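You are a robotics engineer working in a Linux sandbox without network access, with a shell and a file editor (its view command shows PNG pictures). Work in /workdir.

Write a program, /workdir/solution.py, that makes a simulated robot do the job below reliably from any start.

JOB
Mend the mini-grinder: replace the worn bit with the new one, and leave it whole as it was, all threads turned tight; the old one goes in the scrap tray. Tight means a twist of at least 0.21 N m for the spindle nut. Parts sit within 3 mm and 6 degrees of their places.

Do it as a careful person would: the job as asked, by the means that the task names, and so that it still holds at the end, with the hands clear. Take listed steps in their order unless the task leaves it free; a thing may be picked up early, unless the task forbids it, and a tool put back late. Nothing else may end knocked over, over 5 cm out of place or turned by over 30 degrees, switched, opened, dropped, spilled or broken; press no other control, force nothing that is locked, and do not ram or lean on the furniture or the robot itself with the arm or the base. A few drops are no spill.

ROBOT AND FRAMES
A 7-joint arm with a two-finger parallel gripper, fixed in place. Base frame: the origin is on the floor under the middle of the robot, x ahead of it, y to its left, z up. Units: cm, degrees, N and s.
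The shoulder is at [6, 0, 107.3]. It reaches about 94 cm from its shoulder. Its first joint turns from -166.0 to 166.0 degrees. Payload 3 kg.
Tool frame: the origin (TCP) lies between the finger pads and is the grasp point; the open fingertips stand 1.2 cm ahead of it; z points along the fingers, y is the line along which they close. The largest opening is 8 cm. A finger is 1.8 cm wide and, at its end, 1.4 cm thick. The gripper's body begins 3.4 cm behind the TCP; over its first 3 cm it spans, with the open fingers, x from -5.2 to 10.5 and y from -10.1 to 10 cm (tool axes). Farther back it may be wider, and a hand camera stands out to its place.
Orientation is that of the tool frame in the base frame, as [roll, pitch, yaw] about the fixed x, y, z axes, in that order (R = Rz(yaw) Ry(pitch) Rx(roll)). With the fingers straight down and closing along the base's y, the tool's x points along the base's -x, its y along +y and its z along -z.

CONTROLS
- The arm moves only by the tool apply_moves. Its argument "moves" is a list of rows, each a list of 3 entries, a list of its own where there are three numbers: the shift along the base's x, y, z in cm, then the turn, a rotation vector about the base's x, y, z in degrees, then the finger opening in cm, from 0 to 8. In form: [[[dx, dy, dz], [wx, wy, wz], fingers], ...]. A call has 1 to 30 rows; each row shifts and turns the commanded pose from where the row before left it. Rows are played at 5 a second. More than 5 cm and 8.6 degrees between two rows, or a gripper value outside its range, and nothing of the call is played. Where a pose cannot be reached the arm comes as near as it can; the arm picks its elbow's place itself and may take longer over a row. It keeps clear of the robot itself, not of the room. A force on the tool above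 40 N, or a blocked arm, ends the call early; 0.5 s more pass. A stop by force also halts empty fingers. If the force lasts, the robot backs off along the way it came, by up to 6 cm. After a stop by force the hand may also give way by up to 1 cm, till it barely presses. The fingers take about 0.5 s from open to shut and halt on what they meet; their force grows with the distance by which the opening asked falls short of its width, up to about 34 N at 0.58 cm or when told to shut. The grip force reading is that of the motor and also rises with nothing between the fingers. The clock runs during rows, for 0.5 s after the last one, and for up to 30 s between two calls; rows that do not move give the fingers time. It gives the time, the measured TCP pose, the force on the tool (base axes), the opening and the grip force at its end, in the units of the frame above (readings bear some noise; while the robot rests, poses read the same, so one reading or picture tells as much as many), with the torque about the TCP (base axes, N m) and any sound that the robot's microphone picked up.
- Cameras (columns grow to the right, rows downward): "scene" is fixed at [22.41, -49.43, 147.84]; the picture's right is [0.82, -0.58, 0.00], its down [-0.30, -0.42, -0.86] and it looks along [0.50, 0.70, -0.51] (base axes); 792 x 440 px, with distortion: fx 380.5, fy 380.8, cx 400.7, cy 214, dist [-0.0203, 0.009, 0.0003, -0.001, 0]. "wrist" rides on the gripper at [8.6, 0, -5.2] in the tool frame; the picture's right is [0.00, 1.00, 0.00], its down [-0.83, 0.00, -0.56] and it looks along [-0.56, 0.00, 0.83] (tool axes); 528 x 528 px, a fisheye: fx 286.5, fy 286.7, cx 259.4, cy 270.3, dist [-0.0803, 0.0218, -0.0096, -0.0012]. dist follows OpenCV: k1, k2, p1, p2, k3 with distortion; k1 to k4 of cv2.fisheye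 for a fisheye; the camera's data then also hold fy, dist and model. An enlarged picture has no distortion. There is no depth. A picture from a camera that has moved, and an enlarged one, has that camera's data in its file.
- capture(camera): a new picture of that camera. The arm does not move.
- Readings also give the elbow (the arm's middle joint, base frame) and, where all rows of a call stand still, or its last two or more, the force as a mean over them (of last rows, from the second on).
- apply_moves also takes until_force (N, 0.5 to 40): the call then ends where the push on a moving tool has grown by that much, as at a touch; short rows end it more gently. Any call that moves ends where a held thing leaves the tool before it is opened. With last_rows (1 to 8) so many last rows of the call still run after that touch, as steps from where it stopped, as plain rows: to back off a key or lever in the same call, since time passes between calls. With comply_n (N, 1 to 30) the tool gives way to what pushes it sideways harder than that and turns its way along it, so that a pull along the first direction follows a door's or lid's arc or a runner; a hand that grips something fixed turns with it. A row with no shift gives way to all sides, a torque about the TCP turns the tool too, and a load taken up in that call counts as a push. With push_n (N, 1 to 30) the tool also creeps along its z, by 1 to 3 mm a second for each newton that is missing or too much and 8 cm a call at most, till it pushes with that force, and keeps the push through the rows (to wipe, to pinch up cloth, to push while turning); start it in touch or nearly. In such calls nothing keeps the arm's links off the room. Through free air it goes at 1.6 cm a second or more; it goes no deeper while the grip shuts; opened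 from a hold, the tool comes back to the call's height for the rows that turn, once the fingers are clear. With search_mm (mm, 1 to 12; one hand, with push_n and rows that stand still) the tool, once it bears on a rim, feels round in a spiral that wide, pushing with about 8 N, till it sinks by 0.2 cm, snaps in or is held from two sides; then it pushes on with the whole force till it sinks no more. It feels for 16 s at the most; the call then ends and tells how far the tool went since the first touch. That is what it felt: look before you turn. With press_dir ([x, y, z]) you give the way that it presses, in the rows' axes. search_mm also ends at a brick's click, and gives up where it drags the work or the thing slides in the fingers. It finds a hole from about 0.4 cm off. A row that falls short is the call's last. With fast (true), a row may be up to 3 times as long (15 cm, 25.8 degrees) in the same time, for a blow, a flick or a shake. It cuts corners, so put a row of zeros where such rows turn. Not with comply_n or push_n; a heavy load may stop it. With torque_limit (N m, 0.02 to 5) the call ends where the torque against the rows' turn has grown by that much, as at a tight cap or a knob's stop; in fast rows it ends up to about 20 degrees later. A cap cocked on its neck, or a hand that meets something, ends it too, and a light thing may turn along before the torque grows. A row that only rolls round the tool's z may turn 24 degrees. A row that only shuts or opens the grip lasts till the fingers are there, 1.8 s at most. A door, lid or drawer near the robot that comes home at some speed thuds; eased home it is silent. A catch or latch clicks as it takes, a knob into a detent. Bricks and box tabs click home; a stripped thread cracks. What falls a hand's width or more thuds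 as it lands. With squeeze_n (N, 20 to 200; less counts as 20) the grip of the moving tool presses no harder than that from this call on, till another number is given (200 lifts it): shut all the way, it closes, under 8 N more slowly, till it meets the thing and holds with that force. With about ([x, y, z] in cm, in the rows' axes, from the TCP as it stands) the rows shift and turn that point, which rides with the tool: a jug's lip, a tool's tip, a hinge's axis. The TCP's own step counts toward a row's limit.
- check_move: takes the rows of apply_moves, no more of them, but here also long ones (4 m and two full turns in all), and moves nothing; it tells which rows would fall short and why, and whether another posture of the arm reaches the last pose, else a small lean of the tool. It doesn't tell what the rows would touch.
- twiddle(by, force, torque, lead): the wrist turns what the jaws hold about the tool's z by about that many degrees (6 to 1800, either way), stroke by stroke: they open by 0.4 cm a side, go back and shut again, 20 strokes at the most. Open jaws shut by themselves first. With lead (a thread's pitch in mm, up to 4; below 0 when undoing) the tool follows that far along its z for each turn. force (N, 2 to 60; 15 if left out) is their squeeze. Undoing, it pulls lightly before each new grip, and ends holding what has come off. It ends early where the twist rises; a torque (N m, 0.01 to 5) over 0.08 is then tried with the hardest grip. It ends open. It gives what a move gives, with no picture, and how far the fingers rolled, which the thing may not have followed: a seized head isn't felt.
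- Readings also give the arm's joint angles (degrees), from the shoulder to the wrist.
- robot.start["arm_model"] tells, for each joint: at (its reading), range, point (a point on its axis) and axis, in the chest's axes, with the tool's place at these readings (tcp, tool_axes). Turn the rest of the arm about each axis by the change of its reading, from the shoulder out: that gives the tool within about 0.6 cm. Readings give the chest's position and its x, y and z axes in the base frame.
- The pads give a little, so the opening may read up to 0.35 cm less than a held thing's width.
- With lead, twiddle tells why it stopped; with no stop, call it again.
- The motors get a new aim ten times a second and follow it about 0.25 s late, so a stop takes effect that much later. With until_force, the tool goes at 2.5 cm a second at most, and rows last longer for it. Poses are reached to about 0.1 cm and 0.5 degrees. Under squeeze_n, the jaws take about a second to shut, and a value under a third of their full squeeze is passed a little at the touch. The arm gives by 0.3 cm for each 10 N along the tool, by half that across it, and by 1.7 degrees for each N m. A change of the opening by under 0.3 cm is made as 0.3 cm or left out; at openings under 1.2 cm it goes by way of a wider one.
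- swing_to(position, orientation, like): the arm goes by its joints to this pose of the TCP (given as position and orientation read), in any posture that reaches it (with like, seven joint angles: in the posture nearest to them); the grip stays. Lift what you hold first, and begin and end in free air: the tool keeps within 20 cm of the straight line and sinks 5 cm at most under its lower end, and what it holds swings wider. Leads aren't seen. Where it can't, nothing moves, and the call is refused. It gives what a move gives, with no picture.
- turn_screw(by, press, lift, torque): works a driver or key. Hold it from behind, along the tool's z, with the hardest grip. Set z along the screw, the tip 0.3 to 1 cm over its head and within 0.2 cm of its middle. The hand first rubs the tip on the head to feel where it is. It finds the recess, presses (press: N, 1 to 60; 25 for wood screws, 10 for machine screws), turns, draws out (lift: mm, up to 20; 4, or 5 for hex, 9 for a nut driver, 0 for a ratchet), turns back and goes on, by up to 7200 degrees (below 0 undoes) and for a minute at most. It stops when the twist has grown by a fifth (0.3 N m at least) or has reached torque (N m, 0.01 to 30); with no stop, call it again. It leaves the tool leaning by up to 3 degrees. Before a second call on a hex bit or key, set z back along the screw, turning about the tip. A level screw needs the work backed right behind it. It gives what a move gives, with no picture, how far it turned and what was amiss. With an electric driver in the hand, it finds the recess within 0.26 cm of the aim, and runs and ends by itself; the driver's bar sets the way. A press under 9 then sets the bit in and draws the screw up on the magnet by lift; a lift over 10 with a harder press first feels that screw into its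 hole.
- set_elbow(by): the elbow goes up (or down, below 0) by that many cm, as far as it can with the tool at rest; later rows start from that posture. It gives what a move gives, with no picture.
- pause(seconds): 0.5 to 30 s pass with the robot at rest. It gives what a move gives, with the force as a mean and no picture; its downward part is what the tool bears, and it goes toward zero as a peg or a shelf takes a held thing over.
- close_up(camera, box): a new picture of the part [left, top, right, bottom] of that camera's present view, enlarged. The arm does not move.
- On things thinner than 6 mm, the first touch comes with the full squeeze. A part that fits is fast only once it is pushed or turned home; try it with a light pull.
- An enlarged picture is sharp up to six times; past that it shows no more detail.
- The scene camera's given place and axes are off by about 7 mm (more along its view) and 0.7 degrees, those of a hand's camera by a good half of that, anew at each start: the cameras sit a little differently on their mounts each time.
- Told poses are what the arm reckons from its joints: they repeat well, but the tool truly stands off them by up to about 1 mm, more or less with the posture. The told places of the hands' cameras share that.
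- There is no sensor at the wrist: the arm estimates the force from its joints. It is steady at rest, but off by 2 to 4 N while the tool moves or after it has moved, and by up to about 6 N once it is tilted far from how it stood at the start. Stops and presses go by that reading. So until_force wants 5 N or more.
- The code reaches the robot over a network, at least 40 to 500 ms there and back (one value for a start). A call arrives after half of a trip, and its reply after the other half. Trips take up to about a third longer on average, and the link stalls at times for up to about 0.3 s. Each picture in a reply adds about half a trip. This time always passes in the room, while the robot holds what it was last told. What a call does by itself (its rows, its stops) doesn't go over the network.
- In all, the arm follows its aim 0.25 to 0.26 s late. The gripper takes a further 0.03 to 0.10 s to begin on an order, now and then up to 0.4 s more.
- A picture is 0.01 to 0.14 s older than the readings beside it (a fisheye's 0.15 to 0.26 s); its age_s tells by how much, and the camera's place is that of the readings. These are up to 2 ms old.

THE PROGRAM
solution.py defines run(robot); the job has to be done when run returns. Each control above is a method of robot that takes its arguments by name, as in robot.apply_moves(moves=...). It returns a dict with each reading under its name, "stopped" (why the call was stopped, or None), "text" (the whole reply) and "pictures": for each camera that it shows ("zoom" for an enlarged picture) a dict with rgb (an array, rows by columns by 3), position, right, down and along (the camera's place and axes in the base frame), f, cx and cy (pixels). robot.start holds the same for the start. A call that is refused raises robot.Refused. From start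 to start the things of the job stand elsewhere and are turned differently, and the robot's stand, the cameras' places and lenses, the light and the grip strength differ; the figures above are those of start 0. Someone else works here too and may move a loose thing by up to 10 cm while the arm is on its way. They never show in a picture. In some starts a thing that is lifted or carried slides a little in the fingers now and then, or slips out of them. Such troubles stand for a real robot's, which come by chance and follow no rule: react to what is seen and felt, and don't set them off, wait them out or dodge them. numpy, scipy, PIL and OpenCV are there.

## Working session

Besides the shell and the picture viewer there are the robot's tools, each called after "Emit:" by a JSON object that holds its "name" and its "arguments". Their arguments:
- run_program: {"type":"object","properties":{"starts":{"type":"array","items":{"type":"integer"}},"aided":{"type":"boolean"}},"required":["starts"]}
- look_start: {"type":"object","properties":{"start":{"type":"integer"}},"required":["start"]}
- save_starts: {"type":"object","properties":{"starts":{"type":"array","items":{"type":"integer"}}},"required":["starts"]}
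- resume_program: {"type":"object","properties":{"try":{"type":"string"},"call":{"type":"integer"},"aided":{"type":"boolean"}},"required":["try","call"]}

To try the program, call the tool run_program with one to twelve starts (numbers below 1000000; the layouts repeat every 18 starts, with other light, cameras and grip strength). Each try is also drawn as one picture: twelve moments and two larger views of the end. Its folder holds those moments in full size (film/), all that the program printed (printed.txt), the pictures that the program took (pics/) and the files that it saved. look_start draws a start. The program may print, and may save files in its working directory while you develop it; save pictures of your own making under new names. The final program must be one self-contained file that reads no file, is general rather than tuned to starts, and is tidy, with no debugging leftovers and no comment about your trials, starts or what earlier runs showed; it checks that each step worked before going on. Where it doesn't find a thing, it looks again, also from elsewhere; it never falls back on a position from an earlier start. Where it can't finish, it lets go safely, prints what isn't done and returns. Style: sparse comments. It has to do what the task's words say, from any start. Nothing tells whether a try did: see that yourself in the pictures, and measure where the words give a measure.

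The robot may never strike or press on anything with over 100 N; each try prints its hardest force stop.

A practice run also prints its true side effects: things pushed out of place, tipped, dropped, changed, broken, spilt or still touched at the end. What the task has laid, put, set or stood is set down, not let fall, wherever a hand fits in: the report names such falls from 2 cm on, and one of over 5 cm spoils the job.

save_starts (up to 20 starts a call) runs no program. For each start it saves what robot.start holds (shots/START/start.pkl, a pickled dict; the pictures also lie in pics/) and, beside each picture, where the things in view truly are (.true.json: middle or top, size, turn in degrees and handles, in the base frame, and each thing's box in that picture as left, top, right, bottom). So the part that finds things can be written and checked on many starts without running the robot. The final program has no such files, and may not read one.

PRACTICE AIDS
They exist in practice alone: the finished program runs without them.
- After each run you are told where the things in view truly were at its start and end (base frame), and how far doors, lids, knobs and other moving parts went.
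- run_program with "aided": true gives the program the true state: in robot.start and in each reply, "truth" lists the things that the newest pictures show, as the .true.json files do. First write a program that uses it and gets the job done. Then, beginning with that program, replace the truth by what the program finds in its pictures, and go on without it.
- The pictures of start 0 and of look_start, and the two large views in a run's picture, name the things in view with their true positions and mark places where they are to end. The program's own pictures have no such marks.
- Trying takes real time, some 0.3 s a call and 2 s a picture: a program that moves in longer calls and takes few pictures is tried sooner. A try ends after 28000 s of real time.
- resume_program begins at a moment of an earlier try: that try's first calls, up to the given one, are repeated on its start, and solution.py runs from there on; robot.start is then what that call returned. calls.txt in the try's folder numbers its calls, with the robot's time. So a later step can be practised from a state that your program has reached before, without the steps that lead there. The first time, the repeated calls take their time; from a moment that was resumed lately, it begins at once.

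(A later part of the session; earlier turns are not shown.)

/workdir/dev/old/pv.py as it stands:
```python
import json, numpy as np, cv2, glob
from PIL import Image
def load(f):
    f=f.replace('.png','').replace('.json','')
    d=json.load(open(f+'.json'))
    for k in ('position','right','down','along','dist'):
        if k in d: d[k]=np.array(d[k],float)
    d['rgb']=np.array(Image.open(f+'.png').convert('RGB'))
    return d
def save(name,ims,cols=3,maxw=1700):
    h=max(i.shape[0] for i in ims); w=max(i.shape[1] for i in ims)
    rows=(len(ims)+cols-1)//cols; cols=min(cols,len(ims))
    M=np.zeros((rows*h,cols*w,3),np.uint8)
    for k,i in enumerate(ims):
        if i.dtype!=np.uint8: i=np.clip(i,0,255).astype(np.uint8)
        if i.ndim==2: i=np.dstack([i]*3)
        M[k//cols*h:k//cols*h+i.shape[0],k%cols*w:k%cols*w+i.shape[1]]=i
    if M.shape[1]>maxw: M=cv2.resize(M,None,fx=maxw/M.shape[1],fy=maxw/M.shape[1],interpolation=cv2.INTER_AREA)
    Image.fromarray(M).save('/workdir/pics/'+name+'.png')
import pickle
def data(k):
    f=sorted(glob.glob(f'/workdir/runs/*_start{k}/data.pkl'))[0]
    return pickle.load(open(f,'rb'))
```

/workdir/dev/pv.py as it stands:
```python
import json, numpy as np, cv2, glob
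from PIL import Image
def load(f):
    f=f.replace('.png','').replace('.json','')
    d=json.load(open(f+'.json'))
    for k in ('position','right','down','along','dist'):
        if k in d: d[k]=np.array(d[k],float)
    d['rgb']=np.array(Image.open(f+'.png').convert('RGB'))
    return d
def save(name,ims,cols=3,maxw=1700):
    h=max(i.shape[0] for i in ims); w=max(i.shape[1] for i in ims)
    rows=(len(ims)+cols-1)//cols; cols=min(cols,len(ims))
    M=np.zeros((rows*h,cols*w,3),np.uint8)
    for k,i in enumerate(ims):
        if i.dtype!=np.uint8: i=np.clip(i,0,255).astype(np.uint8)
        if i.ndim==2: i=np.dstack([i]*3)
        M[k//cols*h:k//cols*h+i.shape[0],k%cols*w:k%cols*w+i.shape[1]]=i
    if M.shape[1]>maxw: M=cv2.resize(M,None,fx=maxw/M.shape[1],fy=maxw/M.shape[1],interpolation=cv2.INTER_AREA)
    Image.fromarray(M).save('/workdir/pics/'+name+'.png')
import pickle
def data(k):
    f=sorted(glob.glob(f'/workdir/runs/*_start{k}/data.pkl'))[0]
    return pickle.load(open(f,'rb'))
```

```bash
cd /workdir/dev; cat p3_grid.py p4_shape.py
```

```text
# ---------------------------------------------------------------- the grinder's grid

PITCH = np.array([0.9228, 0.9347])
CELLS = np.array([16, 17])
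GRID_MIDDLE = np.array([0.0, -2.5])
RIB = 0.29


def crossings(extra=0):
    """Where the ribs cross, in the grinder's frame."""
    index = lattice(*(np.arange(-extra, n + extra + 1) for n in CELLS))
    return np.c_[(index - CELLS / 2) * PITCH + GRID_MIDDLE, np.zeros(len(index))]


def rib_edges(view, camera, reach):
    """Measures each cell's two top edges that face away from the camera (given in the grinder's frame)."""
    cells = crossings().reshape(*CELLS + 1, 3)[:-1, :-1].reshape(-1, 3) + np.r_[PITCH / 2, 0]
    slant = np.tile((camera.p - cells) * [1, 1, 0] / camera.p[2], (2, 1))
    out = np.repeat(np.eye(3)[:2], len(cells), 0) * np.where(slant < 0, -1, 1)
    along = np.cross(UP, out)
    points = np.tile(cells, (2, 1)) + out * np.r_[PITCH - RIB, 0] / 2
    points -= along * np.clip((slant * along).sum(1, keepdims=True) * 0.12, -0.15, 0.15)
    uv, normals = image_normals(view, points, along, out, camera)
    offset, height = peaks(slopes(view.image, uv, normals, reach).mean(2))
    seen = (np.abs(slant).max(1) < 1.7) & view.sees((view.pose @ camera.inverse())(points), reach + 3)
    rib = sample(view.image, uv + normals * (offset[:, None] + 2))
    good = seen & (height > 0.04) & (np.ptp(np.log(rib), axis=1) < 0.5)
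    return points[good], (uv + normals * offset[:, None])[good], normals[good]


def fit_grid(view, grinder, spans=(0.3, 0.2, 0.12)):
    """The camera's pose in the grinder's frame, and how many rib edges agree with it."""
    camera, agree = grinder.inverse() @ view.pose, 0
    scale = view.scale(grinder.p)
    for span in spans:
        points, uv, normals = rib_edges(view, camera, max(2, round(span * scale)))
        if len(points) < 40:
            return camera, 0

        def misses(q):
            return ((view.project(points, camera @ Pose(q[:3], rot(q[3:]))) - uv) * normals).sum(1)

        fit = least_squares(misses, np.zeros(6), loss="cauchy", f_scale=0.3 + span * scale / 10, max_nfev=25)
        camera, agree = camera @ Pose(fit.x[:3], rot(fit.x[3:])), int((np.abs(fit.fun) < 0.8).sum())
    return camera, agree


def plan_points(middle, half, step):
    """The points of a level square; rows run along y, columns along x."""
    ticks = np.arange(-half, half + step / 2, step)
    return np.asarray(middle) + np.stack([*np.meshgrid(ticks, ticks), np.zeros((len(ticks),) * 2)], -1)


def grid_template(yaw, step):
    local = plan_points(np.zeros(3), 7.0, step)[..., :2] @ rot_z(yaw)[:2, :2]
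    waves = np.cos(2 * np.pi * local / PITCH.mean()).sum(-1)
    return (waves * (np.abs(local) < 5.0).all(-1)).astype(np.float32)


def match_grid(view, middle, half, step=0.2):
    """The score, a crossing of ribs and the turn (but for quarters) of the grid's pattern on the level of `middle`."""
    points = plan_points(middle, half, step)
    grey = tints(view.colours(points))[2]
    grey -= cv2.GaussianBlur(grey, (0, 0), 0.5 / step)
    grey *= view.inside(view.project(points)) / np.sqrt(cv2.GaussianBlur(grey * grey, (0, 0), 0.7 / step) + 0.003)

    def match(yaw):
        template = grid_template(yaw, step)
        _, score, _, (col, row) = cv2.minMaxLoc(cv2.matchTemplate(grey.astype(np.float32), template, cv2.TM_CCORR))
        edge = len(template) // 2
        return score / (template ** 2).sum(), points[row + edge, col + edge], yaw

    return max((match(yaw) for yaw in np.arange(0, 90, 1.5)), key=lambda m: m[0])


def grid_white(view, grinder):
    points = grinder(crossings(-4))
    colour = view.colours(points)
    return np.median(colour[np.argsort(np.ptp(np.log(colour), axis=1))[:len(colour) // 2]], 0)


def count_cells(view, grinder, extra=7):
    """Shifts a pose that fits the grid's pattern by whole cells till its outline fits too, or gives None."""
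    points = grinder(crossings(extra))
    colour = view.colours(points) / grid_white(view, grinder)
    outside = np.maximum.reduce([kind(colour) for kind in (is_table, is_yellow, is_blue)])
    vote = (view.sees(points) * (is_grey(colour) - outside)).reshape(CELLS + 2 * extra + 1)
    sums = np.lib.stride_tricks.sliding_window_view(vote, CELLS + 1).sum((2, 3))
    second, best = np.sort(sums, axis=None)[-2:]
    view.dbg=(best,best-second)
    shift = (np.array(np.unravel_index(sums.argmax(), sums.shape)) - extra) * PITCH
    return grinder @ Pose(np.r_[shift, 0]) if best - second > 4 else None


def find_grid(view, middle, yaw=None, half=24.0):
    """The grinder's pose from one picture, or None. Without an expected yaw, the hood tells front from back."""
    score, centre, turn = match_grid(view, middle, half)
    if score < 0.25:
        return None
    if yaw is None:
        around = plan_points(centre + 4 * UP, 12.0, 0.3).reshape(-1, 3)
        yaw = bearing(is_red(view.colours(around)) @ (around - centre)) - 90
    R = rot_z(yaw + wrap(turn - yaw, 90))
    camera, agree = fit_grid(view, Pose(centre - R @ np.r_[GRID_MIDDLE, 0], R) @ Pose(np.r_[CELLS % 2 * PITCH / 2, 0]))
    return count_cells(view, view.pose @ camera.inverse()) if agree >= 80 else None


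def solve_mount(sightings, grinder):
    """The camera's mount and the grinder's pose that fit all (told camera pose, camera in the grinder's frame)."""
    level = Pose(grinder.p, rot_z(grinder.yaw))

    def misses(q):
        mount, pose = Pose(q[:3], rot(q[3:6])), level.nudged(q[6:])
        seen = [told @ mount @ camera.inverse() for told, camera in sightings]
        rows = [np.r_[(s.p - pose.p) / 0.02, rot_vector(s.R @ pose.R.T) / 0.07] for s in seen]
        return np.r_[np.ravel(rows), q[:6] / 0.5, q[9:11] / 0.15]

    fit = least_squares(misses, np.zeros(12))
    scatter = 0.02 * np.abs(fit.fun[:-8].reshape(-1, 6)[:, :3]).max()
    return Pose(fit.x[:3], rot(fit.x[3:6])), level.nudged(fit.x[6:]), scatter


# ---------------------------------------------------------------- the parts' shapes

def ring(radius, count=48, middle=(0.0, 0.0)):
    a = np.arange(count) * 2 * np.pi / count
    return np.c_[np.cos(a), np.sin(a)] * radius + middle


def line_edges(a, b, face, other, spacing, smooth=False):
    """Rows of point, tangent, the two faces' normals and whether only an outline shows the edge."""
    a, b = np.array(a, float), np.array(b, float)
    count = max(1, round(np.linalg.norm(b - a) / spacing))
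    return [np.r_[a + (b - a) * (i + 0.5) / count, unit(b - a), face, other, smooth] for i in range(count)]


def prism_edges(solid, spacing):
    rows, corners = [], solid.polygon
    for i, (a, b) in enumerate(zip(corners, np.roll(corners, -1, 0))):
        side, before = solid.normals[i], solid.normals[(i - 1) % len(corners)]
        rows += line_edges([*a, solid.high], [*b, solid.high], UP, side, spacing)
        rows += line_edges([*a, solid.low], [*b, solid.low], -UP, side, spacing)
        rows += line_edges([*a, solid.low], [*a, solid.high], side, before, spacing, side @ before > 0.8)
    return rows


class Shape:
    """A part: its solids, edges and colour, the ways it can rest, its seat on the grinder and its place to grip."""

    def __init__(self, name, solids, edges, colour, rests, seat, grip, width):
        self.name, self.solids, self.edges, self.colour = name, solids, np.array(edges), colour
        self.rests, self.seat, self.grip, self.width = rests, Pose(seat), np.array(grip, float), width
        self.round = len(solids) == 1
        self.corners = np.vstack([solid.corners for solid in solids])
        self.size = np.linalg.norm(self.corners, axis=1).max()

    def shown(self, pose, view):
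        """Points, tangents and outward directions of the edges that the view shows, in the part's frame."""
        point, tangent, face, other, smooth = np.split(self.edges, [3, 6, 9, 12], axis=1)
        eye = pose.local(view.pose.p)
        ray = unit(eye - point)
        front, behind = (ray * face).sum(1) > 0, (ray * other).sum(1) > 0
        keep = np.where(smooth[:, 0] > 0, front ^ behind, front | behind)
        keep[keep] = view.sees(pose(point[keep]), 4)
        for solid in self.solids:
            keep[keep] = ~solid.blocks(eye, point[keep], shrink=0.02)
        return point[keep], tangent[keep], np.where(front[:, None], other, face)[keep]

    def skin(self, pose, view):
        """Points inside the part that the view shows."""
        points = np.vstack([s.corners.mean(0) + k * (s.corners - s.corners.mean(0)) for s in self.solids for k in (0.6, 0.85)])
        points = pose(points)
        return np.vstack([points[view.sees(points)], pose.p])

    def covers(self, pose, eye, points, grow=0.0):
        """True where the part stands between the eye and a point."""
        eye, points = pose.local(eye), pose.local(points)
        return np.any([solid.blocks(eye, points, shrink=-grow) for solid in self.solids], 0)

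    def resting(self, R, place):
        return Pose(place - UP * (self.corners @ R.T)[:, 2].min(), R)

    def lowest(self, pose):
        return pose(self.corners)[:, 2].min()

    def upright(self, pose):
        """A round part looks the same either way up and turned by any angle."""
        return Pose(pose.p, swing(UP, pose.axis * (1 if pose.axis[2] > 0 else -1))) if self.round else pose


def bored_cylinder(name, radius, height, colour, seat, bore=0.43):
    solid = Convex(ring(radius), -height / 2, height / 2)
    edges = prism_edges(solid, 0.2)
    for x, y in ring(1.0, 20):
        edges += [np.r_[bore * x, bore * y, s * height / 2, -y, x, 0, s * UP, -x, -y, 0, 0] for s in (1, -1)]
    rests = [np.eye(3)] + [rot(tilt * toward(a)) for tilt in (30, 90) for a in range(0, 360 if tilt < 90 else 180, 20)]
    return Shape(name, [solid], edges, colour, rests, seat * UP, np.zeros(3), 2 * radius)


def hood_shape(w=3.79, d=2.53, h=2.43, wall=0.3, tab=(0.69, 1.4, 1.65), ear=(4.35, 1.02, 0.68, 1.55)):
    """Its origin is in the middle of the shell; the open side faces -y."""
    shell = block(-w, w, -d, d, -h, h)
    grip = block(-tab[0], tab[0], -tab[1], tab[1], h - 0.5, h + tab[2])
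    ears = [Convex(ring(ear[2], 20, (s * ear[0], ear[1])), -h, ear[3] - h) for s in (1, -1)]
    edges = [e for e in prism_edges(shell, 0.25) if e[1] > 0.01 - d or e[2] > 0.01 - h]
    edges += [e for solid in (grip, *ears) for e in prism_edges(solid, 0.4)]
    front = [0, -1, 0]
    edges += line_edges([wall - w, -d, h - wall], [w - wall, -d, h - wall], front, -UP, 0.4)
    for s in (1, -1):
        edges += line_edges([s * (w - wall), -d, -h], [s * (w - wall), -d, h - wall], front, [-s, 0, 0], 0.4)
    falls = [[0, 0, 0], [90, 0, 0], [-90, 0, 0], [0, 105, 0], [0, -105, 0], [0, 152, 0], [0, -152, 0], [180, 0, 0]]
    rests = [rot_z(a) @ rot(fall) for fall in falls for a in range(0, 360, 15)]
    return Shape("splash hood", [shell, grip, *ears], edges, is_red, rests, [0, 0.75, h + 0.14], [0, 0, h + 0.6], 2 * tab[0])


HOOD = hood_shape()
NUT = bored_cylinder("spindle nut", 1.375, 1.41, is_black, 3.6)
WORN = bored_cylinder("worn bit", 1.25, 2.5, is_rust, 1.65)
NEW = bored_cylinder("new bit", 1.25, 2.5, is_grey, 1.65)
BODY = block(-8.2, 8.2, -11.4, 6.5, -7.5, 0.0)


# ---------------------------------------------------------------- finding a part in a picture

def edge_evidence(shape, pose, view, reach):
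    points, tangents, outward = shape.shown(pose, view)
    uv, normals = image_normals(view, pose(points), tangents @ pose.R.T, outward @ pose.R.T)
    slope = slopes(view.image, uv, normals, reach)
    grey = slope.mean(-1, keepdims=True)
    steep = np.linalg.norm(grey + 2.5 * (slope - grey), axis=-1)
    inner = uv[:, None] + (np.arange(-reach, reach + 1) - 3.0)[:, None] * normals[:, None]
    offset, height = peaks(steep * (0.15 + 0.85 * shape.colour(sample(view.image, inner))))
    return points, uv + normals * offset[:, None], normals, ramp(height, 0.008, 0.05)


def fit_part(shape, pose, view, give, frame=np.eye(3), spans=(0.3, 0.15, 0.08, 0.04)):
    """Pulls the part's edges onto those in the view; `give` is how freely it may shift and turn in `frame`."""
    q, give = np.zeros(6), np.array(give, float)

    def posed(q):
        return pose.nudged(np.r_[frame @ q[:3], frame @ q[3:]])

    for span in spans:
        reach = max(3, round(span * view.scale(pose.p)))
        points, uv, normals, weight = edge_evidence(shape, posed(q), view, reach)
        if len(points) < 20:
            return pose, 0.0

        def misses(q):
            return ((view.project(posed(q)(points)) - uv) * normals).sum(1)

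        for _ in range(4):
            miss = misses(q)
            slope = np.array([misses(q + 1e-4 * e) - miss for e in np.eye(6)]).T / 1e-4
            w = weight / (1 + (miss / (0.25 * reach)) ** 2) ** 2
            q = q - np.linalg.solve(slope.T * w @ slope + np.diag(give ** -2), slope.T * w @ miss + q / give ** 2)
    return posed(q), float(np.mean(weight * (np.abs(misses(q)) < 0.7 + 0.02 * view.scale(pose.p))))


def colour_match(shape, pose, view):
    """The share of the part's colour inside its outline, less half of that in a band round it."""
    across = swing(UP, view.pose.p - pose.p)
    points = pose.p + plan_points(np.zeros(3), 1.3 * shape.size, shape.size / 10).reshape(-1, 3) @ across.T
    points = points[view.sees(points)]
    beyond = view.pose.p + 2 * (points - view.pose.p)
    inside, near = (shape.covers(pose, view.pose.p, beyond, grow) for grow in (0.0, 0.4))
    colour = shape.colour(view.colours(points))
    return colour[inside].sum() / (inside.sum() + 5) - 0.5 * colour[near & ~inside].sum() / ((near & ~inside).sum() + 5)


def colour_middle(shape, view, point):
    """Slides a point, level, to the middle of the nearest patch of the part's colour."""
    for reach in (1.6, 1.4, 1.25, 1.25):
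        points = plan_points(point, reach * shape.size, shape.size / 12).reshape(-1, 3)
        points = points[np.linalg.norm(points - point, axis=1) < reach * shape.size]
        weight = shape.colour(view.colours(points)) * view.sees(points) + 1e-6
        point = weight @ points / weight.sum()
    return point


def search_part(shape, view, place):
    """The best pose and its score for a part that rests near `place`, in whichever way."""
    middle = colour_middle(shape, view, shape.resting(np.eye(3), place).p)
    ray = (middle - view.pose.p) / (middle - view.pose.p)[2]
    poses = [shape.resting(R, place) for R in shape.rests]
    poses = [Pose(middle + ray * (p.p[2] - middle[2]), p.R) for p in poses]
    if not shape.round:
        poses = sorted(poses, key=lambda p: -colour_match(shape, p, view))[:12]

    def ranked(poses, give, spans):
        fits = [fit_part(shape, pose, view, give, spans=spans) for pose in poses]
        return sorted(((p, score * colour_match(shape, p, view)) for p, score in fits), key=lambda f: -f[1])

    poses += [p.shifted(ray * up + np.r_[step, 0]) for p in poses if p.tilt < 1 for step in ring(0.4, 4) for up in (0, 1)]
    poses += [p.shifted(ray * 0.5 + np.r_[step, 0]) for p in poses if p.tilt > 80 for step in ring(0.4, 3)]
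    rough = ranked(poses, [1, 1, 0.1, 1, 1, 5], (0.6, 0.35, 0.2))
    pose, score = ranked([p for p, _ in rough[:8]], [1, 1, 1, 15, 15, 15], (0.3, 0.3, 0.15, 0.08, 0.04))[0]
    return shape.upright(pose), score
```

```bash
cd /workdir/dev; cat p5_arm.py p6_bench.py
```

```text
# ---------------------------------------------------------------- the arm

SHOULDER = np.array([6.0, 0.0, 107.3])
DOWN = np.diag([1.0, -1.0, -1.0])
STILL = [0.0, 0.0, 0.0]


def hand(heading, lean=0.0):
    """The tool's axes, fingers down and camera toward `heading`; a positive lean raises the camera."""
    return rot_z(heading) @ rot([0.0, -lean, 0.0]) @ DOWN


def azimuth(p):
    return bearing(p - SHOULDER)


def roll_and_lean(tool):
    """The heading counted from the arm's own direction (the wrist cannot pass 45), and the lean as a vector."""
    lean = rot_vector(swing(-UP, tool.axis))
    return (bearing(rot(-lean) @ tool.R[:, 0]) - azimuth(tool.p) - 45) % 360 + 45, lean


def spare_reach(tool):
    flange = tool.p - 20.7 * tool.axis - SHOULDER
    along = flange @ tool.axis
    return 71.9 - np.hypot(along, np.linalg.norm(flange - along * tool.axis) - 8.8)


def drawn_in(tool, spare=2.0):
    while spare_reach(tool) < spare:
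        tool = tool.shifted(-0.5 * toward(azimuth(tool.p)))
    return tool


class Arm:
    def __init__(self, robot):
        self.robot, self.opening = robot, 8.0
        self.note(robot.start)

    def note(self, reply):
        self.pose = Pose(reply["position"], Rotation.from_euler("xyz", reply["orientation"], degrees=True).as_matrix())
        self.width, self.wrist, self.settled = reply["width"], reply["joint angles"][6], False
        return reply

    def settle(self):
        if not self.settled:
            self.note(self.robot.pause(seconds=0.5))
            self.settled = True

    def path(self, start, end, step):
        (roll0, lean0), (roll1, lean1) = roll_and_lean(start), roll_and_lean(end)
        roll0 += 360 * round((180 - self.wrist - roll0) / 360)
        first, last = roll0 + azimuth(start.p), roll1 + azimuth(end.p)
        turn = np.hypot(last - first, np.linalg.norm(lean1 - lean0))
        count = int(max(np.linalg.norm(end.p - start.p) / step, turn / 7)) + 1
        return [Pose(start.p + t * (end.p - start.p), rot(lean0 + t * (lean1 - lean0)) @ hand(first + t * (last - first)))
                for t in np.linspace(0, 1, count + 1)]

    def play(self, poses, **options):
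        """Moves through the poses; gives the reason for a stop, if there was one."""
        rows = [[(b.p - a.p).tolist(), rot_vector(b.R @ a.R.T).tolist(), self.opening] for a, b in zip(poses, poses[1:])]
        for first in range(0, len(rows), 30):
            stopped = self.note(self.robot.apply_moves(moves=rows[first:first + 30], **options))["stopped"]
            if stopped:
                return stopped
        return None

    def go(self, target, step=4.0, **options):
        stopped = self.play(self.path(self.pose, target, step), **options)
        if stopped:
            raise Trouble(f"a move was stopped: {stopped}")
        if np.linalg.norm(self.pose.p - target.p) > 0.6 or np.linalg.norm(rot_vector(self.pose.R @ target.R.T)) > 3:
            raise Trouble("a move fell short")

    def rise(self, by, step=1.5):
        self.play([self.pose.shifted(UP * by * t) for t in np.linspace(0, 1, int(by / step) + 2)])

    def lower(self, z, force=6.0, step=0.25):
        """Goes straight down to that height or till a touch."""
        drop = self.pose.p[2] - z
        rows = np.linspace(0, drop, int(abs(drop) / step) + 2)
        return self.play([self.pose.shifted(-UP * d) for d in rows], until_force=force)

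    def set_fingers(self, opening):
        self.opening = float(np.clip(opening, 0, 8))
        self.play([self.pose] * 4)

    def feel_for_hole(self):
        self.play([self.pose] * 3, push_n=8, search_mm=3, press_dir=[0, 0, -1])

    def twiddle(self, **arguments):
        return self.note(self.robot.twiddle(**arguments))["stopped"] or ""


# ---------------------------------------------------------------- the bench

USUAL_LEVEL = 80.0


def box_points(x0, x1, y0, y1, z0, z1, step):
    points = lattice(*(np.linspace(a, b, int((b - a) / step) + 2) for a, b in ((x0, x1), (y0, y1), (z0, z1))))
    return points[((points == [x0, y0, z1]) | (points == [x1, y1, z1])).any(1)]


HAND_POINTS = np.vstack([box_points(*box) for box in (
    (-2.1, 2.1, -10.1, 10.1, -6, -3.4, 1.1), (-3.1, 3.1, -10.3, 10.3, -10.5, -6, 1.3), (-5.3, -2.5, -2, 2, -9, -4.5, 1.1),
    (7.3, 9.6, -1.5, 1.5, -8.3, -4.4, 1.1), (9.6, 11.3, -1.5, 1.5, -8.3, -5.6, 1.1), (3, 8, -1.5, 1.5, -9.5, -7, 1.3),
    (-4.6, 4.6, -4.6, 4.6, -26, -11, 2.5))])
FINGER_POINTS = np.vstack([box_points(-0.9, 0.9, 0, 1.45, -1, 1.2, 0.5), box_points(-1, 1, 0.5, 2.8, -3.4, -1, 1.0)])
FIXTURES = [BODY, block(-0.5, 0.5, -0.5, 0.5, 0, 4.1), block(-1, 1, 1.3, 2.5, 0, 2.6),
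            block(4.1, 4.6, 1.5, 2, 0, 2.5), block(-4.6, -4.1, 1.5, 2, 0, 2.5)]


def finger_points(opening):
    one = FINGER_POINTS + [0, opening / 2, 0]
    return np.vstack([one, one * [1, -1, 1]])


class Bench:
    """The table round the grinder, from one picture from above: what is free and how high the rest stands."""
    STEP, HALF, BOARD, TRAY = 0.3, 51.0, 1.0, 2.8

    def __init__(self, view, grinder, parts):
        self.view, self.level = view, grinder.p[2] + BODY.low
        self.points = plan_points(at_height(grinder.p, self.level), self.HALF, self.STEP)
        colour, eye = view.colours(self.points), view.pose.p
        self.seen = view.sees(self.points) & ~BODY.blocks(grinder.local(eye), grinder.local(self.points), shrink=-0.5)
        bare = self.seen.copy()
        for shape, pose in parts.items():
            bare &= ~shape.covers(pose, eye, self.points, 0.4)
        table = self.morph(bare & (is_table(colour) > 0.5), cv2.MORPH_CLOSE, 1.2)
        self.top = self.hull(np.any(self.patches(self.morph(table, cv2.MORPH_OPEN, 3), 100, np.inf) or [table], 0))
        paper = self.morph(self.top & bare & (is_grey(colour) > 0.5), cv2.MORPH_CLOSE, 0.9)
        self.ground = np.zeros(table.shape)
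        for patch in self.patches(self.morph(paper, cv2.MORPH_OPEN, 0.9) & (self.depth(self.top) > 2), 170, np.inf):
            self.ground = np.maximum(self.ground, self.leaflet(self.hull(patch)))
        self.tall = self.ground > 0
        self.free = table & self.top & ~self.tall
        trays, boards = self.prisms(is_blue, self.TRAY), self.prisms(is_wood, self.BOARD)
        self.tray = max(trays, key=np.sum, default=None)
        for masks, height in ((trays, self.TRAY), (boards, self.BOARD)):
            for mask in masks:
                self.ground = np.maximum(self.ground, mask * height)

    def morph(self, image, operation, size):
        kernel = cv2.getStructuringElement(cv2.MORPH_ELLIPSE, (int(size / self.STEP) | 1,) * 2)
        return cv2.morphologyEx(image.astype(np.float32), operation, kernel).astype(image.dtype)

    def depth(self, mask):
        return ndimage.distance_transform_edt(mask) * self.STEP

    def patches(self, mask, least, most):
        labels, _ = ndimage.label(mask)
        areas = np.bincount(labels.ravel())[1:] * self.STEP ** 2
        return [labels == i + 1 for i in np.flatnonzero((areas > least) & (areas < most))]

    def filled(self, cells):
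        mask = np.zeros(self.points.shape[:2], np.uint8)
        if len(cells):
            cv2.fillConvexPoly(mask, cv2.convexHull(np.int32(cells)), 1)
        return mask > 0

    def hull(self, mask):
        return self.filled(np.argwhere(mask)[:, ::-1])

    def leaflet(self, mask):
        """The heights of a card that leans back from the edge that faces the camera."""
        outline = cv2.convexHull(np.float32(self.points[mask][:, :2]))
        corners = np.float64(cv2.approxPolyDP(outline, 1.0, True)[:, 0])
        edges = np.roll(corners, -1, 0) - corners
        inward = edges[:, ::-1] * [-1, 1]
        facing = (inward * unit(corners + edges / 2 - self.view.pose.p[:2])).sum(1)
        behind = self.points[..., :2] @ unit(inward[facing.argmax()])
        return mask * np.minimum(0.8 + 2.2 * (behind - behind[mask].min()), 27.0)

    def prisms(self, kind, height):
        """The footprints of things of that colour and height."""
        foot, head = (kind(self.view.colours(self.points + z * UP)) > 0.5 for z in (0, height))
        mask = self.morph(foot & head & self.top & self.seen & ~self.tall, cv2.MORPH_OPEN, 1.5)
        return [self.hull(patch) for patch in self.patches(mask, 25, 250)]

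    def likely(self, shape, grinder):
        """Places on the table or the grid that show a patch of the part's colour and size, the best first."""
        view, spread = self.view, min(shape.size, 3.5) / self.STEP
        on_grid = self.filled(self.cells(grinder(BODY.corners)))
        on_table = self.morph(self.seen, cv2.MORPH_DILATE, 2) & (self.depth(self.top) > 1) & ~self.tall & ~on_grid
        points = self.points + UP * np.where(on_grid, -BODY.low, 0)[..., None]
        score = np.zeros(on_grid.shape)
        for up, region in ((0.0, on_table), (-BODY.low, on_grid)):
            there = self.points + UP * (up + 0.6 * shape.size)
            colour = view.colours(there)
            if up:
                colour = self.morph(colour, cv2.MORPH_CLOSE if shape is NUT else cv2.MORPH_OPEN, 1.0)
            mask = shape.colour(colour) * view.sees(there)
            if shape is NEW:
                mask = mask * ramp(tints(colour)[2], -1.4 if not up else -0.8, -0.4)
            mask = mask * (region if up else self.seen)
            score += region * (ndimage.gaussian_filter(mask, 0.45 * spread) - ndimage.gaussian_filter(mask, 1.3 * spread))
        return summits(points, score, int(2 * spread), 0.06)

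    def cells(self, points):
        index = np.round((np.asarray(points)[..., :2] - self.points[0, 0, :2]) / self.STEP)
        return index.clip(0, len(self.points) - 1).astype(int)

    def at(self, image, points):
        cells = self.cells(points)
        return image[cells[..., 1], cells[..., 0]]


def likely_grinders(view):
    """Places where yellow and red stand together on the green table, the best first."""
    points = plan_points([30.0, 0.0, USUAL_LEVEL], 80.0, 0.5)
    seen = view.sees(points) & (view.pose.local(points)[..., 2] > 10)
    score = np.prod([ndimage.gaussian_filter(kind(view.colours(points + up * UP)) * seen, spread)
                     for kind, up, spread in ((is_yellow, -3, 10), (is_red, 4, 12), (is_table, -7, 24))], 0)
    return summits(points, score, 40, 0.001)[:3]


def summits(points, score, apart, least):
    tops = (score == ndimage.maximum_filter(score, apart)) & (score > least)
    return list(points[tops][np.argsort(-score[tops])])


class Room:
    """Heights over the bench with the grinder and the given parts on it."""

    def __init__(self, bench, grinder, parts):
        self.bench, self.exact = bench, bench.ground + bench.level
        solids = [(s, grinder) for s in FIXTURES] + [(s, pose) for shape, pose in parts.items() for s in shape.solids]
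        for solid, pose in solids:
            corners = pose(solid.corners)
            self.exact = np.maximum(self.exact, bench.filled(bench.cells(corners)) * corners[:, 2].max())
        self.widened = [bench.morph(self.exact, cv2.MORPH_DILATE, size) for size in (3.0, 1.5)]

    def gap(self, points, heights):
        return (points[:, 2] - self.bench.at(heights, points)).min()

    def spare(self, tool, opening, tight=False):
        """How far the hand could sink before it came too near anything."""
        fingertips = self.gap(tool(finger_points(opening)), self.exact) - 0.2
        return min(fingertips, self.gap(tool(HAND_POINTS), self.widened[tight]) - (0.3 if tight else 0.6))

    def lift(self, tools, points):
        """How much higher these tool points must ride to pass well over everything."""
        heights = np.maximum(self.widened[0], self.bench.level + 3.0)
        return max(1.0 - self.gap(tool(points), heights) for tool in tools)
```

```bash
cd /workdir/dev; cat p7_job.py; cat dbg.py; cat lib.py; cat t9.py
```

```text
# ---------------------------------------------------------------- the job

THREAD = 1.25
TIGHT = 0.35
SURE = 0.45


class Job:
    def __init__(self, robot):
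        self.robot, self.arm = robot, Arm(robot)
        self.mount, self.white = None, 210.0
        self.grinder = self.bench = self.lens = self.camera = None
        self.mounted, self.loose = {WORN, NUT, HOOD}, {}
        self.held = self.in_hand = None
        self.tries = 0

    @property
    def front(self):
        return self.grinder.yaw - 90

    def parts(self, but=None):
        poses = {**{shape: self.grinder @ shape.seat for shape in self.mounted}, **self.loose}
        return {shape: pose for shape, pose in poses.items() if shape not in (but, self.held)}

    def room(self, but=None):
        return Room(self.bench, self.grinder, self.parts(but))

    # ------------------------------------------------------------ looking

    def view(self, picture):
        return View(picture, self.mount, self.arm.pose, self.arm.width, self.white)

    def look(self):
        self.arm.settle()
        self.lens = self.view(self.robot.capture(camera="wrist")["pictures"]["wrist"])
        self.camera = self.arm.pose.inverse() @ self.lens.pose
        return self.lens

    def look_closely(self, point, radius):
        self.arm.settle()
        camera = self.arm.pose @ self.camera
        half = np.clip(radius * self.lens.f[0] / np.linalg.norm(point - camera.p), 44, 160)
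        middle = np.clip(self.lens.project(point, camera), half, self.lens.size - 1 - half)
        box = [int(v) for v in (*(middle - half), *(middle + half))]
        return self.view(self.robot.close_up(camera="wrist", box=box)["pictures"]["zoom"])

    def spot_grinder(self, view, near, yaw, levels=(0, -1, 1)):
        for level in levels:
            found = find_grid(view, near + level * UP, yaw)
            if found:
                return found
        return None

    def see_grinder(self):
        view = self.look()
        found = self.spot_grinder(view, self.grinder.p, self.grinder.yaw)
        if not found or found.tilt > 3:
            raise Trouble("the grinder is not in view")
        moved = np.linalg.norm(found.p - self.grinder.p) > 1.5
        self.grinder = Pose(found.p, rot_z(found.yaw))
        return moved

    def overview_pose(self, place, aside=0.0, back=7.0):
        out = azimuth(place)
        height = 15.0 if self.held else 24.5
        return drawn_in(Pose(place + rot_z(out) @ [-back, aside, height], hand(out + 180)))

    def find_grinder(self):
        self.grinder = self.bench = self.mount = None
        places = likely_grinders(View(self.robot.capture(camera="scene")["pictures"]["scene"]))
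        sweep = sorted(range(-90, 91, 30), key=lambda a: abs(a - azimuth(self.arm.pose.p)))
        for place in places + [at_height(SHOULDER, USUAL_LEVEL) + 65 * toward(a) for a in sweep]:
            self.arm.go(self.overview_pose(place))
            view = self.look()
            found = self.spot_grinder(view, place, None, (0, 1.5, -1.5, 3, -3, 4.5, -4.5))
            if found:
                self.grinder, self.white = found, self.white * grid_white(view, found)
                return
        raise Trouble("the grinder was not found")

    def calibrate(self):
        """Works out how the hand's camera truly sits, from the grid seen from several sides."""
        sightings = []
        for turn, lean, height in ((0, 0, 16), (0, 20, 13), (-65, 0, 12), (0, -20, 14), (65, 0, 12), (0, 0, 10)):
            self.travel(drawn_in(Pose(self.grinder([0, -2, height]), hand(self.front + turn, lean))))
            view = self.look()
            found = self.spot_grinder(view, self.grinder.p, self.grinder.yaw)
            if found:
                sightings.append((view.told, found.inverse() @ view.pose))
        if len(sightings) < 5:
            raise Trouble("the grid was not seen from enough sides")
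        mount, grinder, scatter = solve_mount(sightings, self.grinder)
        if scatter > 0.15 + 0.05 * self.tries:
            raise Trouble("the views of the grid disagree")
        self.mount, self.grinder = mount, grinder

    def survey(self, aside=0.0, back=7.0):
        """Looks over the whole bench, so that whatever has been moved is known."""
        for _ in range(2):
            self.travel(self.overview_pose(self.grinder.p, aside, back))
            if not self.see_grinder():
                break
        self.bench = Bench(self.lens, self.grinder, self.parts())

    def get_bearings(self):
        self.find_grinder()
        self.survey()
        self.calibrate()

    def see_part(self, shape, poses, give):
        """The part's pose, if a close look finds it at or near one of the expected poses."""
        middle = np.mean([pose.p for pose in poses], 0)
        view = self.look_closely(middle, 1.15 * shape.size + 1.0 + np.linalg.norm(poses[0].p - middle))
        fits = [fit_part(shape, pose, view, give, pose.R) for pose in poses]
        pose, score = max(((p, s * (shape.colour(view.colours(shape.skin(p, view))).mean())) for p, s in fits), key=lambda f: f[1])
        self.log("see", shape, pose, score, view)
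        return pose if score > SURE else None

    def see_seat(self, shape):
        """The part's pose in the grinder's frame, if it is on its seat or perched over it."""
        raised = [self.grinder @ shape.seat.shifted(UP * up) for up in np.arange(0, 4.3 - shape.lowest(shape.seat), 0.35)]
        pose = self.see_part(shape, raised, [0.05, 0.05, 0.3, 2, 2, 2] if shape.round else [0.3, 0.3, 0.3, 5, 5, 5])
        return pose and self.grinder.inverse() @ pose

    def see_held(self):
        tool = self.arm.pose
        slid = [self.in_hand.nudged(np.array([x, 0, z, 0, turn, 0]))
                for x, z, turn in lattice((0, -0.5, 0.5), (0, -0.3, 0.4, 0.8), (0, -15, 15))]
        for poses in (slid[:1], slid):
            pose = self.see_part(self.held, [tool @ p for p in poses], [0.5, 0.5, 0.5, 5, 5, 5])
            if pose:
                self.in_hand = tool.inverse() @ pose
                return
        raise Trouble(f"the {self.held.name} is not seen in the fingers")

    def inspect(self, shape, place):
        """A close look for a part that may lie at this place in any way."""
        room, out = self.room(shape), azimuth(place) + 180
        for turn in (0, 45, -45, 90, -90, 130, -130):
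            tool = drawn_in(Pose(place + 13 * UP, hand(out + turn)))
            tool = tool.shifted(UP * max(0.0, 1.0 - room.spare(tool, 8.0)))
            eye = self.grinder.local((tool @ self.camera).p)
            if not BODY.blocks(eye, self.grinder.local(place + 0.3 * UP), shrink=-0.1):
                break
        self.arm.opening = 8.0
        self.travel(tool)
        middle = colour_middle(shape, self.look(), place + 0.6 * shape.size * UP)
        view = self.look_closely(middle, shape.size + 2.0)
        pose, score = search_part(shape, view, at_height(middle, place[2]))
        self.log("search", shape, pose, score, view)
        return pose if score > SURE and -0.6 < shape.lowest(pose) - place[2] < 2.0 else None

    def find(self, shape):
        for aside, back in ((0, 7), (18, 5), (-18, 5), (0, -8), (0, 22)):
            if aside or back != 7:
                self.survey(aside, back)
            others = [pose.p for other, pose in self.parts(shape).items() if other.round and other not in self.mounted]
            places = [p for p in self.bench.likely(shape, self.grinder) if all(np.linalg.norm(p - o) > 2.5 for o in others)]
            for place in places[:3]:
                pose = self.inspect(shape, place)
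                if pose:
                    return pose
        raise Trouble(f"the {shape.name} was not found")

    # ------------------------------------------------------------ handling

    def travel(self, target):
        """Up, across and down, no higher than it takes to pass over everything."""
        arm = self.arm
        z = target.p[2]
        if self.bench:
            points = [HAND_POINTS, finger_points(max(arm.width, arm.opening))]
            points += [self.in_hand(self.held.corners)] if self.held else []
            way = arm.path(*(Pose(flat(pose.p), pose.R) for pose in (arm.pose, target)), 1.0)
            z = self.room().lift(way, np.vstack(points))
        step = 3.0 if self.held else 4.5
        if arm.pose.p[2] < z - 0.2:
            arm.go(Pose(at_height(arm.pose.p, z), arm.pose.R), step)
        if target.p[2] < z - 0.2:
            arm.go(Pose(at_height(target.p, z), target.R), step)
            arm.go(target, 1.5, until_force=12)
        else:
            arm.go(target, step)

    def best(self, options, opening, room):
        """Of (cost, tool pose) pairs, the cheapest that is in reach and free."""
        options = sorted(options, key=lambda option: option[0])
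        for tight in (False, True):
            for _, tool in options:
                if spare_reach(tool) > 0.7 and room.spare(tool, opening, tight) > 0 and 85 < roll_and_lean(tool)[0] < 368:
                    return tool
        raise Trouble("no free way to reach the place")

    def plan_grip(self, shape, pose):
        if not shape.round:
            headings = pose.yaw + np.array([-90, 90])
        elif pose.tilt > 6:
            headings = bearing(pose.axis) + np.array([0, 180])
        else:
            headings = self.front + np.arange(0, 360, 6)
        options = []
        for heading in headings:
            along = np.degrees(np.arctan2(-pose.axis @ toward(heading), pose.axis[2]))
            for lean in [np.clip(along, -30, 50) * (abs(along) > 3), *range(-30, 51, 5)]:
                R = hand(heading, lean)
                off = abs(wrap(along - lean, 180 if shape.round else 360))
                cost = 0.2 * off + (off > 6) * 10 + max(0, off - (50 if lean < 0 else 30))
                cost += 0.02 * abs(wrap(heading - self.front))
                options += [(cost + 5 * depth, Pose(pose(shape.grip) - depth * R[:, 2], R)) for depth in (0.9, 1.25)]
        return self.best(options, shape.width + 1.6, self.room(shape))

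    def approach(self, shape, pose):
        """Brings the open fingers round the part, looking once more on the way; gives the part's pose."""
        self.arm.opening = shape.width + 1.6
        self.travel(self.plan_grip(shape, pose).shifted(4.0 * UP))
        if shape in self.mounted:
            if self.see_grinder():
                raise Trouble("the grinder has been moved")
            seen = self.see_seat(shape)
            if seen and shape.round:
                seen = Pose(seen.p * UP)
            seen = seen and self.grinder @ seen
        else:
            seen = self.see_part(shape, [pose], [0.5, 0.5, 0.5, 5, 5, 5])
        if not seen:
            self.mounted.discard(shape)
            self.loose.pop(shape, None)
            raise Trouble(f"the {shape.name} is not where it was")
        seen = shape.upright(seen)
        tool = self.plan_grip(shape, seen)
        if np.linalg.norm(rot_vector(tool.R @ self.arm.pose.R.T)) > 12:
            self.travel(tool.shifted(4.0 * UP))
        self.arm.go(tool.shifted(3.0 * UP))
        self.arm.lower(tool.p[2], force=8, step=0.5)
        if self.arm.pose.p[2] > tool.p[2] + 0.25:
            raise Trouble(f"the fingers met something on the way to the {shape.name}")
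        return seen

    def take(self, shape):
        if self.held is shape:
            return
        if shape not in self.mounted and shape not in self.loose:
            self.loose[shape] = self.find(shape)
        pose = self.approach(shape, self.parts()[shape])
        if shape is NUT and shape in self.mounted:
            pose = self.unscrew()
        self.arm.set_fingers(0)
        if abs(self.arm.width - shape.width) > 0.3:
            self.arm.set_fingers(shape.width + 1.6)
            raise Trouble(f"the fingers did not close on the {shape.name}")
        self.held, self.in_hand = shape, self.arm.pose.inverse() @ pose
        self.loose.pop(shape, None)
        self.arm.go(self.arm.pose.shifted(UP * (5.0 if shape in self.mounted else 2.0)), 0.7)
        self.mounted.discard(shape)
        self.see_held()

    def release(self):
        shape, self.held = self.held, None
        self.arm.set_fingers(self.arm.width + 1.4)
        return shape

    def plan_set_down(self, spots):
        """The tool's pose that stands the held part on one of the (cost, place) spots, as upright as may be."""
        shape, held = self.held, self.in_hand
        pitch = np.degrees(np.arctan2(held.axis[0], -held.axis[2]))
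        pitch = wrap(pitch, 180) if shape.round else pitch
        options = []
        for heading in self.front + np.arange(0, 360, 15):
            for lean in [np.clip(pitch, -30, 50), *np.arange(-30, 51, 5)]:
                if abs(lean - pitch) < max(26, abs(pitch) - 20):
                    R = hand(heading, lean)
                    offset = (shape.resting(R @ held.R, np.zeros(3)) @ held.inverse()).p
                    cost = 0.4 * abs(lean - pitch) + 0.015 * abs(wrap(heading - self.front))
                    options += [(cost + extra, Pose(place + offset, R)) for extra, place in spots]
        return self.best(options, shape.width + 1.4, self.room())

    def set_down(self, spots, ground):
        shape, tool = self.held, self.plan_set_down(spots)
        place = at_height((tool @ self.in_hand).p, spots[0][1][2])
        self.travel(tool.shifted(3.5 * UP))
        self.see_held()
        view, around = self.look(), place + np.c_[ring(shape.size + 1.0), np.zeros(48)]
        shown = view.sees(around) & ~shape.covers(self.arm.pose @ self.in_hand, view.pose.p, around, 0.4)
        if shown.sum() > 8 and ground(view.colours(around[shown])).mean() < 0.75:
            raise Trouble(f"the place for the {shape.name} is not clear")
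        tool = Pose(tool.p + UP * (place[2] - shape.lowest(tool @ self.in_hand)), tool.R)
        self.arm.go(tool.shifted(0.8 * UP), 1.0, until_force=8)
        self.arm.lower(tool.p[2] - 0.5)
        if self.arm.pose.p[2] > tool.p[2] + 0.5:
            raise Trouble(f"something is in the way of the {shape.name}")
        pose = shape.upright(self.arm.pose @ self.in_hand)
        self.release()
        if pose.tilt < 30:
            self.loose[shape] = shape.resting(swing(pose.axis, UP) @ pose.R, at_height(pose.p, place[2]))
        self.arm.rise(3.0)

    def park(self):
        bench, size = self.bench, self.held.size
        clear = bench.depth(bench.free & (self.room().exact < bench.level + 0.1))[::7, ::7]
        places = bench.points[::7, ::7]
        cost = 0.12 * np.linalg.norm(flat(self.arm.pose.p) - places * [1, 1, 0], axis=-1) - np.minimum(clear, size + 7)
        cost += 0.5 * np.maximum(np.linalg.norm((places - SHOULDER)[..., :2], axis=-1) - 70, 0)
        spots = sorted(zip(cost[clear > size + 2], places[clear > size + 2]), key=lambda spot: spot[0])
        if not spots:
            raise Trouble("there is no free place on the table")
        self.set_down(spots[:80], is_table)

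    # ------------------------------------------------------------ the steps

    def unscrew(self):
        for _ in range(4):
            if "come off" in self.arm.twiddle(by=-1440, lead=-THREAD, force=25, torque=1.0):
                return self.arm.pose @ Pose([0, 0, 0.9], DOWN)
        raise Trouble("the nut does not come off")

    def take_off(self, shape):
        self.take(shape)
        self.park()

    def scrap(self):
        if self.bench.tray is None:
            raise Trouble("the scrap tray was not found")
        self.take(WORN)
        middle = self.bench.points[self.bench.tray].mean(0) + 0.4 * UP
        self.bench.ground[self.bench.depth(self.bench.tray) > 0.9] = 0.4
        self.set_down([(0.0, middle)], is_blue)

    def fetch(self, shape):
        """Takes the part so that it points along the fingers, standing it up first where it doesn't."""
        for _ in range(4):
            self.take(shape)
            if angle_between(self.in_hand.axis, -UP) < 10:
                return
            self.park()
            self.survey()
        raise Trouble(f"the {shape.name} would not stand up")

    def seating_pose(self):
        seat = self.grinder @ self.held.seat
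        if self.held.round:
            R = hand(self.front)
            seat = Pose(seat.p, swing(R @ self.in_hand.axis, UP) @ R @ self.in_hand.R)
        return seat @ self.in_hand.inverse()

    def put_on(self, shape, stop=0.0):
        """Lowers the part over the spindle till it rests, `stop` above its seat."""
        self.fetch(shape)
        hover = UP * (5.0 - shape.lowest(shape.seat))
        self.travel(self.seating_pose().shifted(hover))
        for _ in range(3):
            if self.see_grinder():
                raise Trouble("the grinder has been moved")
            self.see_held()
            tool = self.seating_pose()
            error = np.linalg.norm(tool.p + hover - self.arm.pose.p)
            self.arm.go(tool.shifted(hover))
            if error < 0.12:
                break
        self.mounted.add(shape)
        goal = tool.p[2] + stop
        self.arm.lower(goal - 0.4)
        self.log("lowered", shape, self.arm.pose.p[2] - goal)
        if self.arm.pose.p[2] > goal + 0.2:
            self.arm.feel_for_hole()
            self.arm.lower(goal - 0.4)
            self.log("felt", shape, self.arm.pose.p[2] - goal)
        if self.arm.pose.p[2] > goal + 0.2:
            raise Trouble(f"the {shape.name} does not go on")
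        self.release()

    def seat_error(self, shape):
        """How high the part stands over its seat, or None if it is not square on it."""
        self.arm.opening = shape.width + 2.5
        self.travel(Pose(self.grinder(shape.seat(shape.grip) + 5.0 * UP), hand(self.front)))
        self.see_grinder()
        pose = self.see_seat(shape)
        if not pose:
            self.mounted.discard(shape)
            raise Trouble(f"the {shape.name} is not on the grinder")
        shift = pose.p - shape.seat.p
        self.log("seat", shape, shift, pose.tilt)
        square = np.linalg.norm(shift[:2]) < 0.25 and pose.tilt < 4 and (shape.round or abs(pose.yaw) < 4)
        return shift[2] if square else np.inf

    def fit(self, shape):
        if self.held is shape or shape not in self.mounted or self.seat_error(shape) > 0.2:
            self.put_on(shape)
            if self.seat_error(shape) > 0.2:
                raise Trouble(f"the {shape.name} is not down on its seat")

    def screw_on(self):
        if self.held is NUT or NUT not in self.mounted or self.seat_error(NUT) > 0.9:
            self.put_on(NUT, stop=0.7)
        for _ in range(4):
            self.approach(NUT, self.grinder @ NUT.seat)
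            if "torque" in self.arm.twiddle(by=1440, lead=THREAD, force=20, torque=TIGHT):
                break
        else:
            raise Trouble("the nut does not get tight")
        if self.seat_error(NUT) > 0.15:
            raise Trouble("the nut is stuck above the bit")

    def recover(self):
        if self.held and self.arm.width < 0.5 * self.held.width:
            self.held = None
        self.arm.opening = 0.0 if self.held else min(8.0, max(self.arm.width, 3.0))
        self.arm.rise(5.0)

    def attempt(self, step):
        for self.tries in range(6):
            try:
                if self.mount:
                    self.survey()
                step()
                return True
            except (Trouble, self.robot.Refused) as trouble:
                print(f"Trouble: {trouble}")
                self.recover()
        return False

    def log(self, *_):
        pass


def run(robot):
    job = Job(robot)
    steps = [("find the grinder", job.get_bearings),
             ("take the hood off", lambda: job.take_off(HOOD)),
             ("take the nut off", lambda: job.take_off(NUT)),
             ("put the worn bit in the scrap tray", job.scrap),
             ("fit the new bit", lambda: job.fit(NEW)),
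             ("screw the nut on tight", job.screw_on),
             ("fit the hood", lambda: job.fit(HOOD)),
             ("stand clear", lambda: None)]
    for index, (_, step) in enumerate(steps):
        if not job.attempt(step):
            print("Not done:", "; ".join(what for what, _ in steps[index:]))
            return
    print("Done.")


# ======== development only
np.set_printoptions(precision=2, suppress=True, linewidth=200)
import pickle as _pk
_n = [0]
def _truth(job, name):
    for t in getattr(job.robot, '_truth', None) or []:
        if t['name'] == name: return t
def _log(self, tag, *a):
    t = self.arm.robot._clock
    if tag in ('see', 'search'):
        shape, pose, score, view = a
        _n[0] += 1
        im = np.clip(view.image * 210 - 12, 0, 255).astype(np.uint8).copy()
        for u in view.project(pose(shape.shown(pose, view)[0])):
            cv2.circle(im, (int(u[0] * 16), int(u[1] * 16)), 13, (0, 255, 0), -1, cv2.LINE_AA, 4)
        cv2.putText(im, '%d %s %.2f' % (_n[0], shape.name, score), (5, 22), 0, .8, (255, 255, 0), 2)
        cv2.imwrite('fit%03d.jpg' % _n[0], im[..., ::-1])
        tr = _truth(self, shape.name); e = ''
        if tr: e = 'err %s' % (pose.p + (pose.axis * .82 if shape is HOOD else 0) - tr['centre'])
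        if self.held is shape:
            h = self.arm.pose.inverse() @ pose
            print('%.0f #%d pic%d held %s %s ax %s s%.2f %s' % (t, _n[0], self.robot._calls, shape.name, h.p, h.axis, score, e))
        else:
            print('%.0f #%d pic%d %s %s %s tilt %.0f s%.2f %s' % (t, _n[0], self.robot._calls, tag, shape.name, pose.p, pose.tilt, score, e))
    else:
        print('%.0f' % t, tag, *[getattr(x, 'name', None) or np.round(x, 2) for x in a])
Job.log = _log
class _Spy:
    def __init__(s, r):
        s._r = r; s.start = r.start; s.Refused = r.Refused; s._clock = r.start['clock']; s._truth = r.start.get('truth'); s._calls = 0
    def __getattr__(s, n):
        f = getattr(s._r, n)
        def g(**k):
            o = f(**k); s._calls += 1
            s._clock = o.get('clock', s._clock)
            if o.get('truth') and o.get('pictures'): s._truth = o['truth']
            if n == 'twiddle':
                print('%.0f call%d twiddle' % (s._clock, s._calls), k, o['position'], o['width'], o.get('fingers rolled'), o.get('strokes'), o['stopped'])
            elif o.get('stopped') and not k.get('until_force') or 'out of reach' in o['text'] or 'sound' in o or k.get('search_mm'):
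                ex = [l[:140] for l in o['text'].split('\n') if l.split(':')[0] not in ('clock','position','orientation','contact_force','ft_torque','width','gripper_force','joint angles','elbow','chest position','chest axes',"joints allow a turn about the tool's z of",'mean force')]
                print('%.0f call%d' % (s._clock, s._calls), n, o.get('position'), ex)
            return o
        return g
_solve = solve_mount
def solve_mount(*a):
    r = _solve(*a); print('mount', len(a[0]), r[0].p, rot_vector(r[0].R), 'G', r[1].p, round(r[1].yaw, 1), 'scatter %.3f' % r[2]); return r
_sg = Job.see_grinder
def _sg2(self):
    g = self.grinder; m = _sg(self)
    d = self.grinder.p - g.p
    if np.abs(d).max() > .1 and self.mount: print('%.0f grinder shift' % self.robot._clock, d, round(self.grinder.yaw - g.yaw, 1))
    return m
Job.see_grinder = _sg2
_run = run
def run(robot):
    spy = _Spy(robot); _run(spy); print('clock', spy._clock, 'calls', spy._calls)
import glob
for _f in sorted(glob.glob('/workdir/dev/p[0-9]_*.py')):
    exec(compile(open(_f).read(),_f,'exec'))
from pv import load,save,data
def tool_of(r): return Pose(r['position'],Rotation.from_euler('xyz',r['orientation'],degrees=True).as_matrix())
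def vw(e,mount=None,white=210.):
    v=View(e['pic'],mount,tool_of(e['read']),e['read']['width'],white); v.rgb=e['pic']['rgb']; return v
def tru(d,name):
    for T in [e['truth'] for e in d['log']]+[d['start'].get('truth')]:
        for t in T or []:
            if t['name']==name: return t
def true_grinder(d):
    g=tru(d,'mini-grinder'); R=rot_z(g['yaw'])
    return Pose(at_height(np.array(g['centre'])+R@[0,2.42,0],80.5),R)
def dots(im,uv,col=(0,255,0),r=1,s=1):
    for u in np.asarray(uv).reshape(-1,2):
        if np.abs(u).max()<5000: cv2.circle(im,(int((u[0]+.5)*s*16-8),int((u[1]+.5)*s*16-8)),int(r*16),col,-1,cv2.LINE_AA,4)
np.set_printoptions(precision=3,suppress=True,linewidth=170)
def calib(d):
    G=true_grinder(d); S=[]
    v=vw(d['log'][0]); H=find_grid(v,G.p); white=grid_white(v,H)*210
    for j in range(3,8):
        v=vw(d['log'][j]); F=find_grid(v,G.p,G.yaw,14)
        if F: S.append((v.told,F.inverse()@v.pose))
    X,H,sc=solve_mount(S,G)
    return X,H,white
def show(shape,pose,v,col=(0,255,0)):
    im=v.rgb.copy(); dots(im,v.project(pose(shape.shown(pose,v)[0])),col,0.8); return im
from lib import *
import time
class R: 
    start=None
for k in range(18,36):
    d=data(k); X,H,white=calib(d); v=vw(d['log'][0],X,white)
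    R.start=d['start']; j=Job(R); j.grinder=H
    j.bench=Bench(v,H,j.parts()); j.mounted=set(); B=tru(d,'new bit')
    L=j.bench.likely(NEW,H)
    v=vw(d['log'][10],X,white); p,_=search_part(NEW,v,at_height(B['centre'],H.p[2]-7.5))
    t=time.time()
    try:
        tool=j.plan_grip(NEW,p); ro,le=roll_and_lean(tool); m='roll %d lean %d depth %.2f off %d reach %.1f'%(ro,np.degrees(np.arcsin(tool.R[2,0])),np.linalg.norm(tool.p-p.p),angle_between(-tool.axis,p.axis),spare_reach(tool))
        j.held=NEW; j.in_hand=tool.inverse()@p; j.arm.pose=tool
        j.set_down=lambda spots,g: spots and j.__dict__.update(T=j.plan_set_down(spots))
        j.park(); T=j.T; m+=' | park %s roll %d lean %d tilt %d'%((T.p-H.p).round(),roll_and_lean(T)[0],np.degrees(np.arcsin(T.R[2,0])),NEW.upright(T@j.in_hand).tilt)
    except Trouble as e: m=str(e)
    print(k,len(L),[(x-B['centre'])[:2].round(1).tolist() for x in L[:2]],m,round(time.time()-t,1))
```

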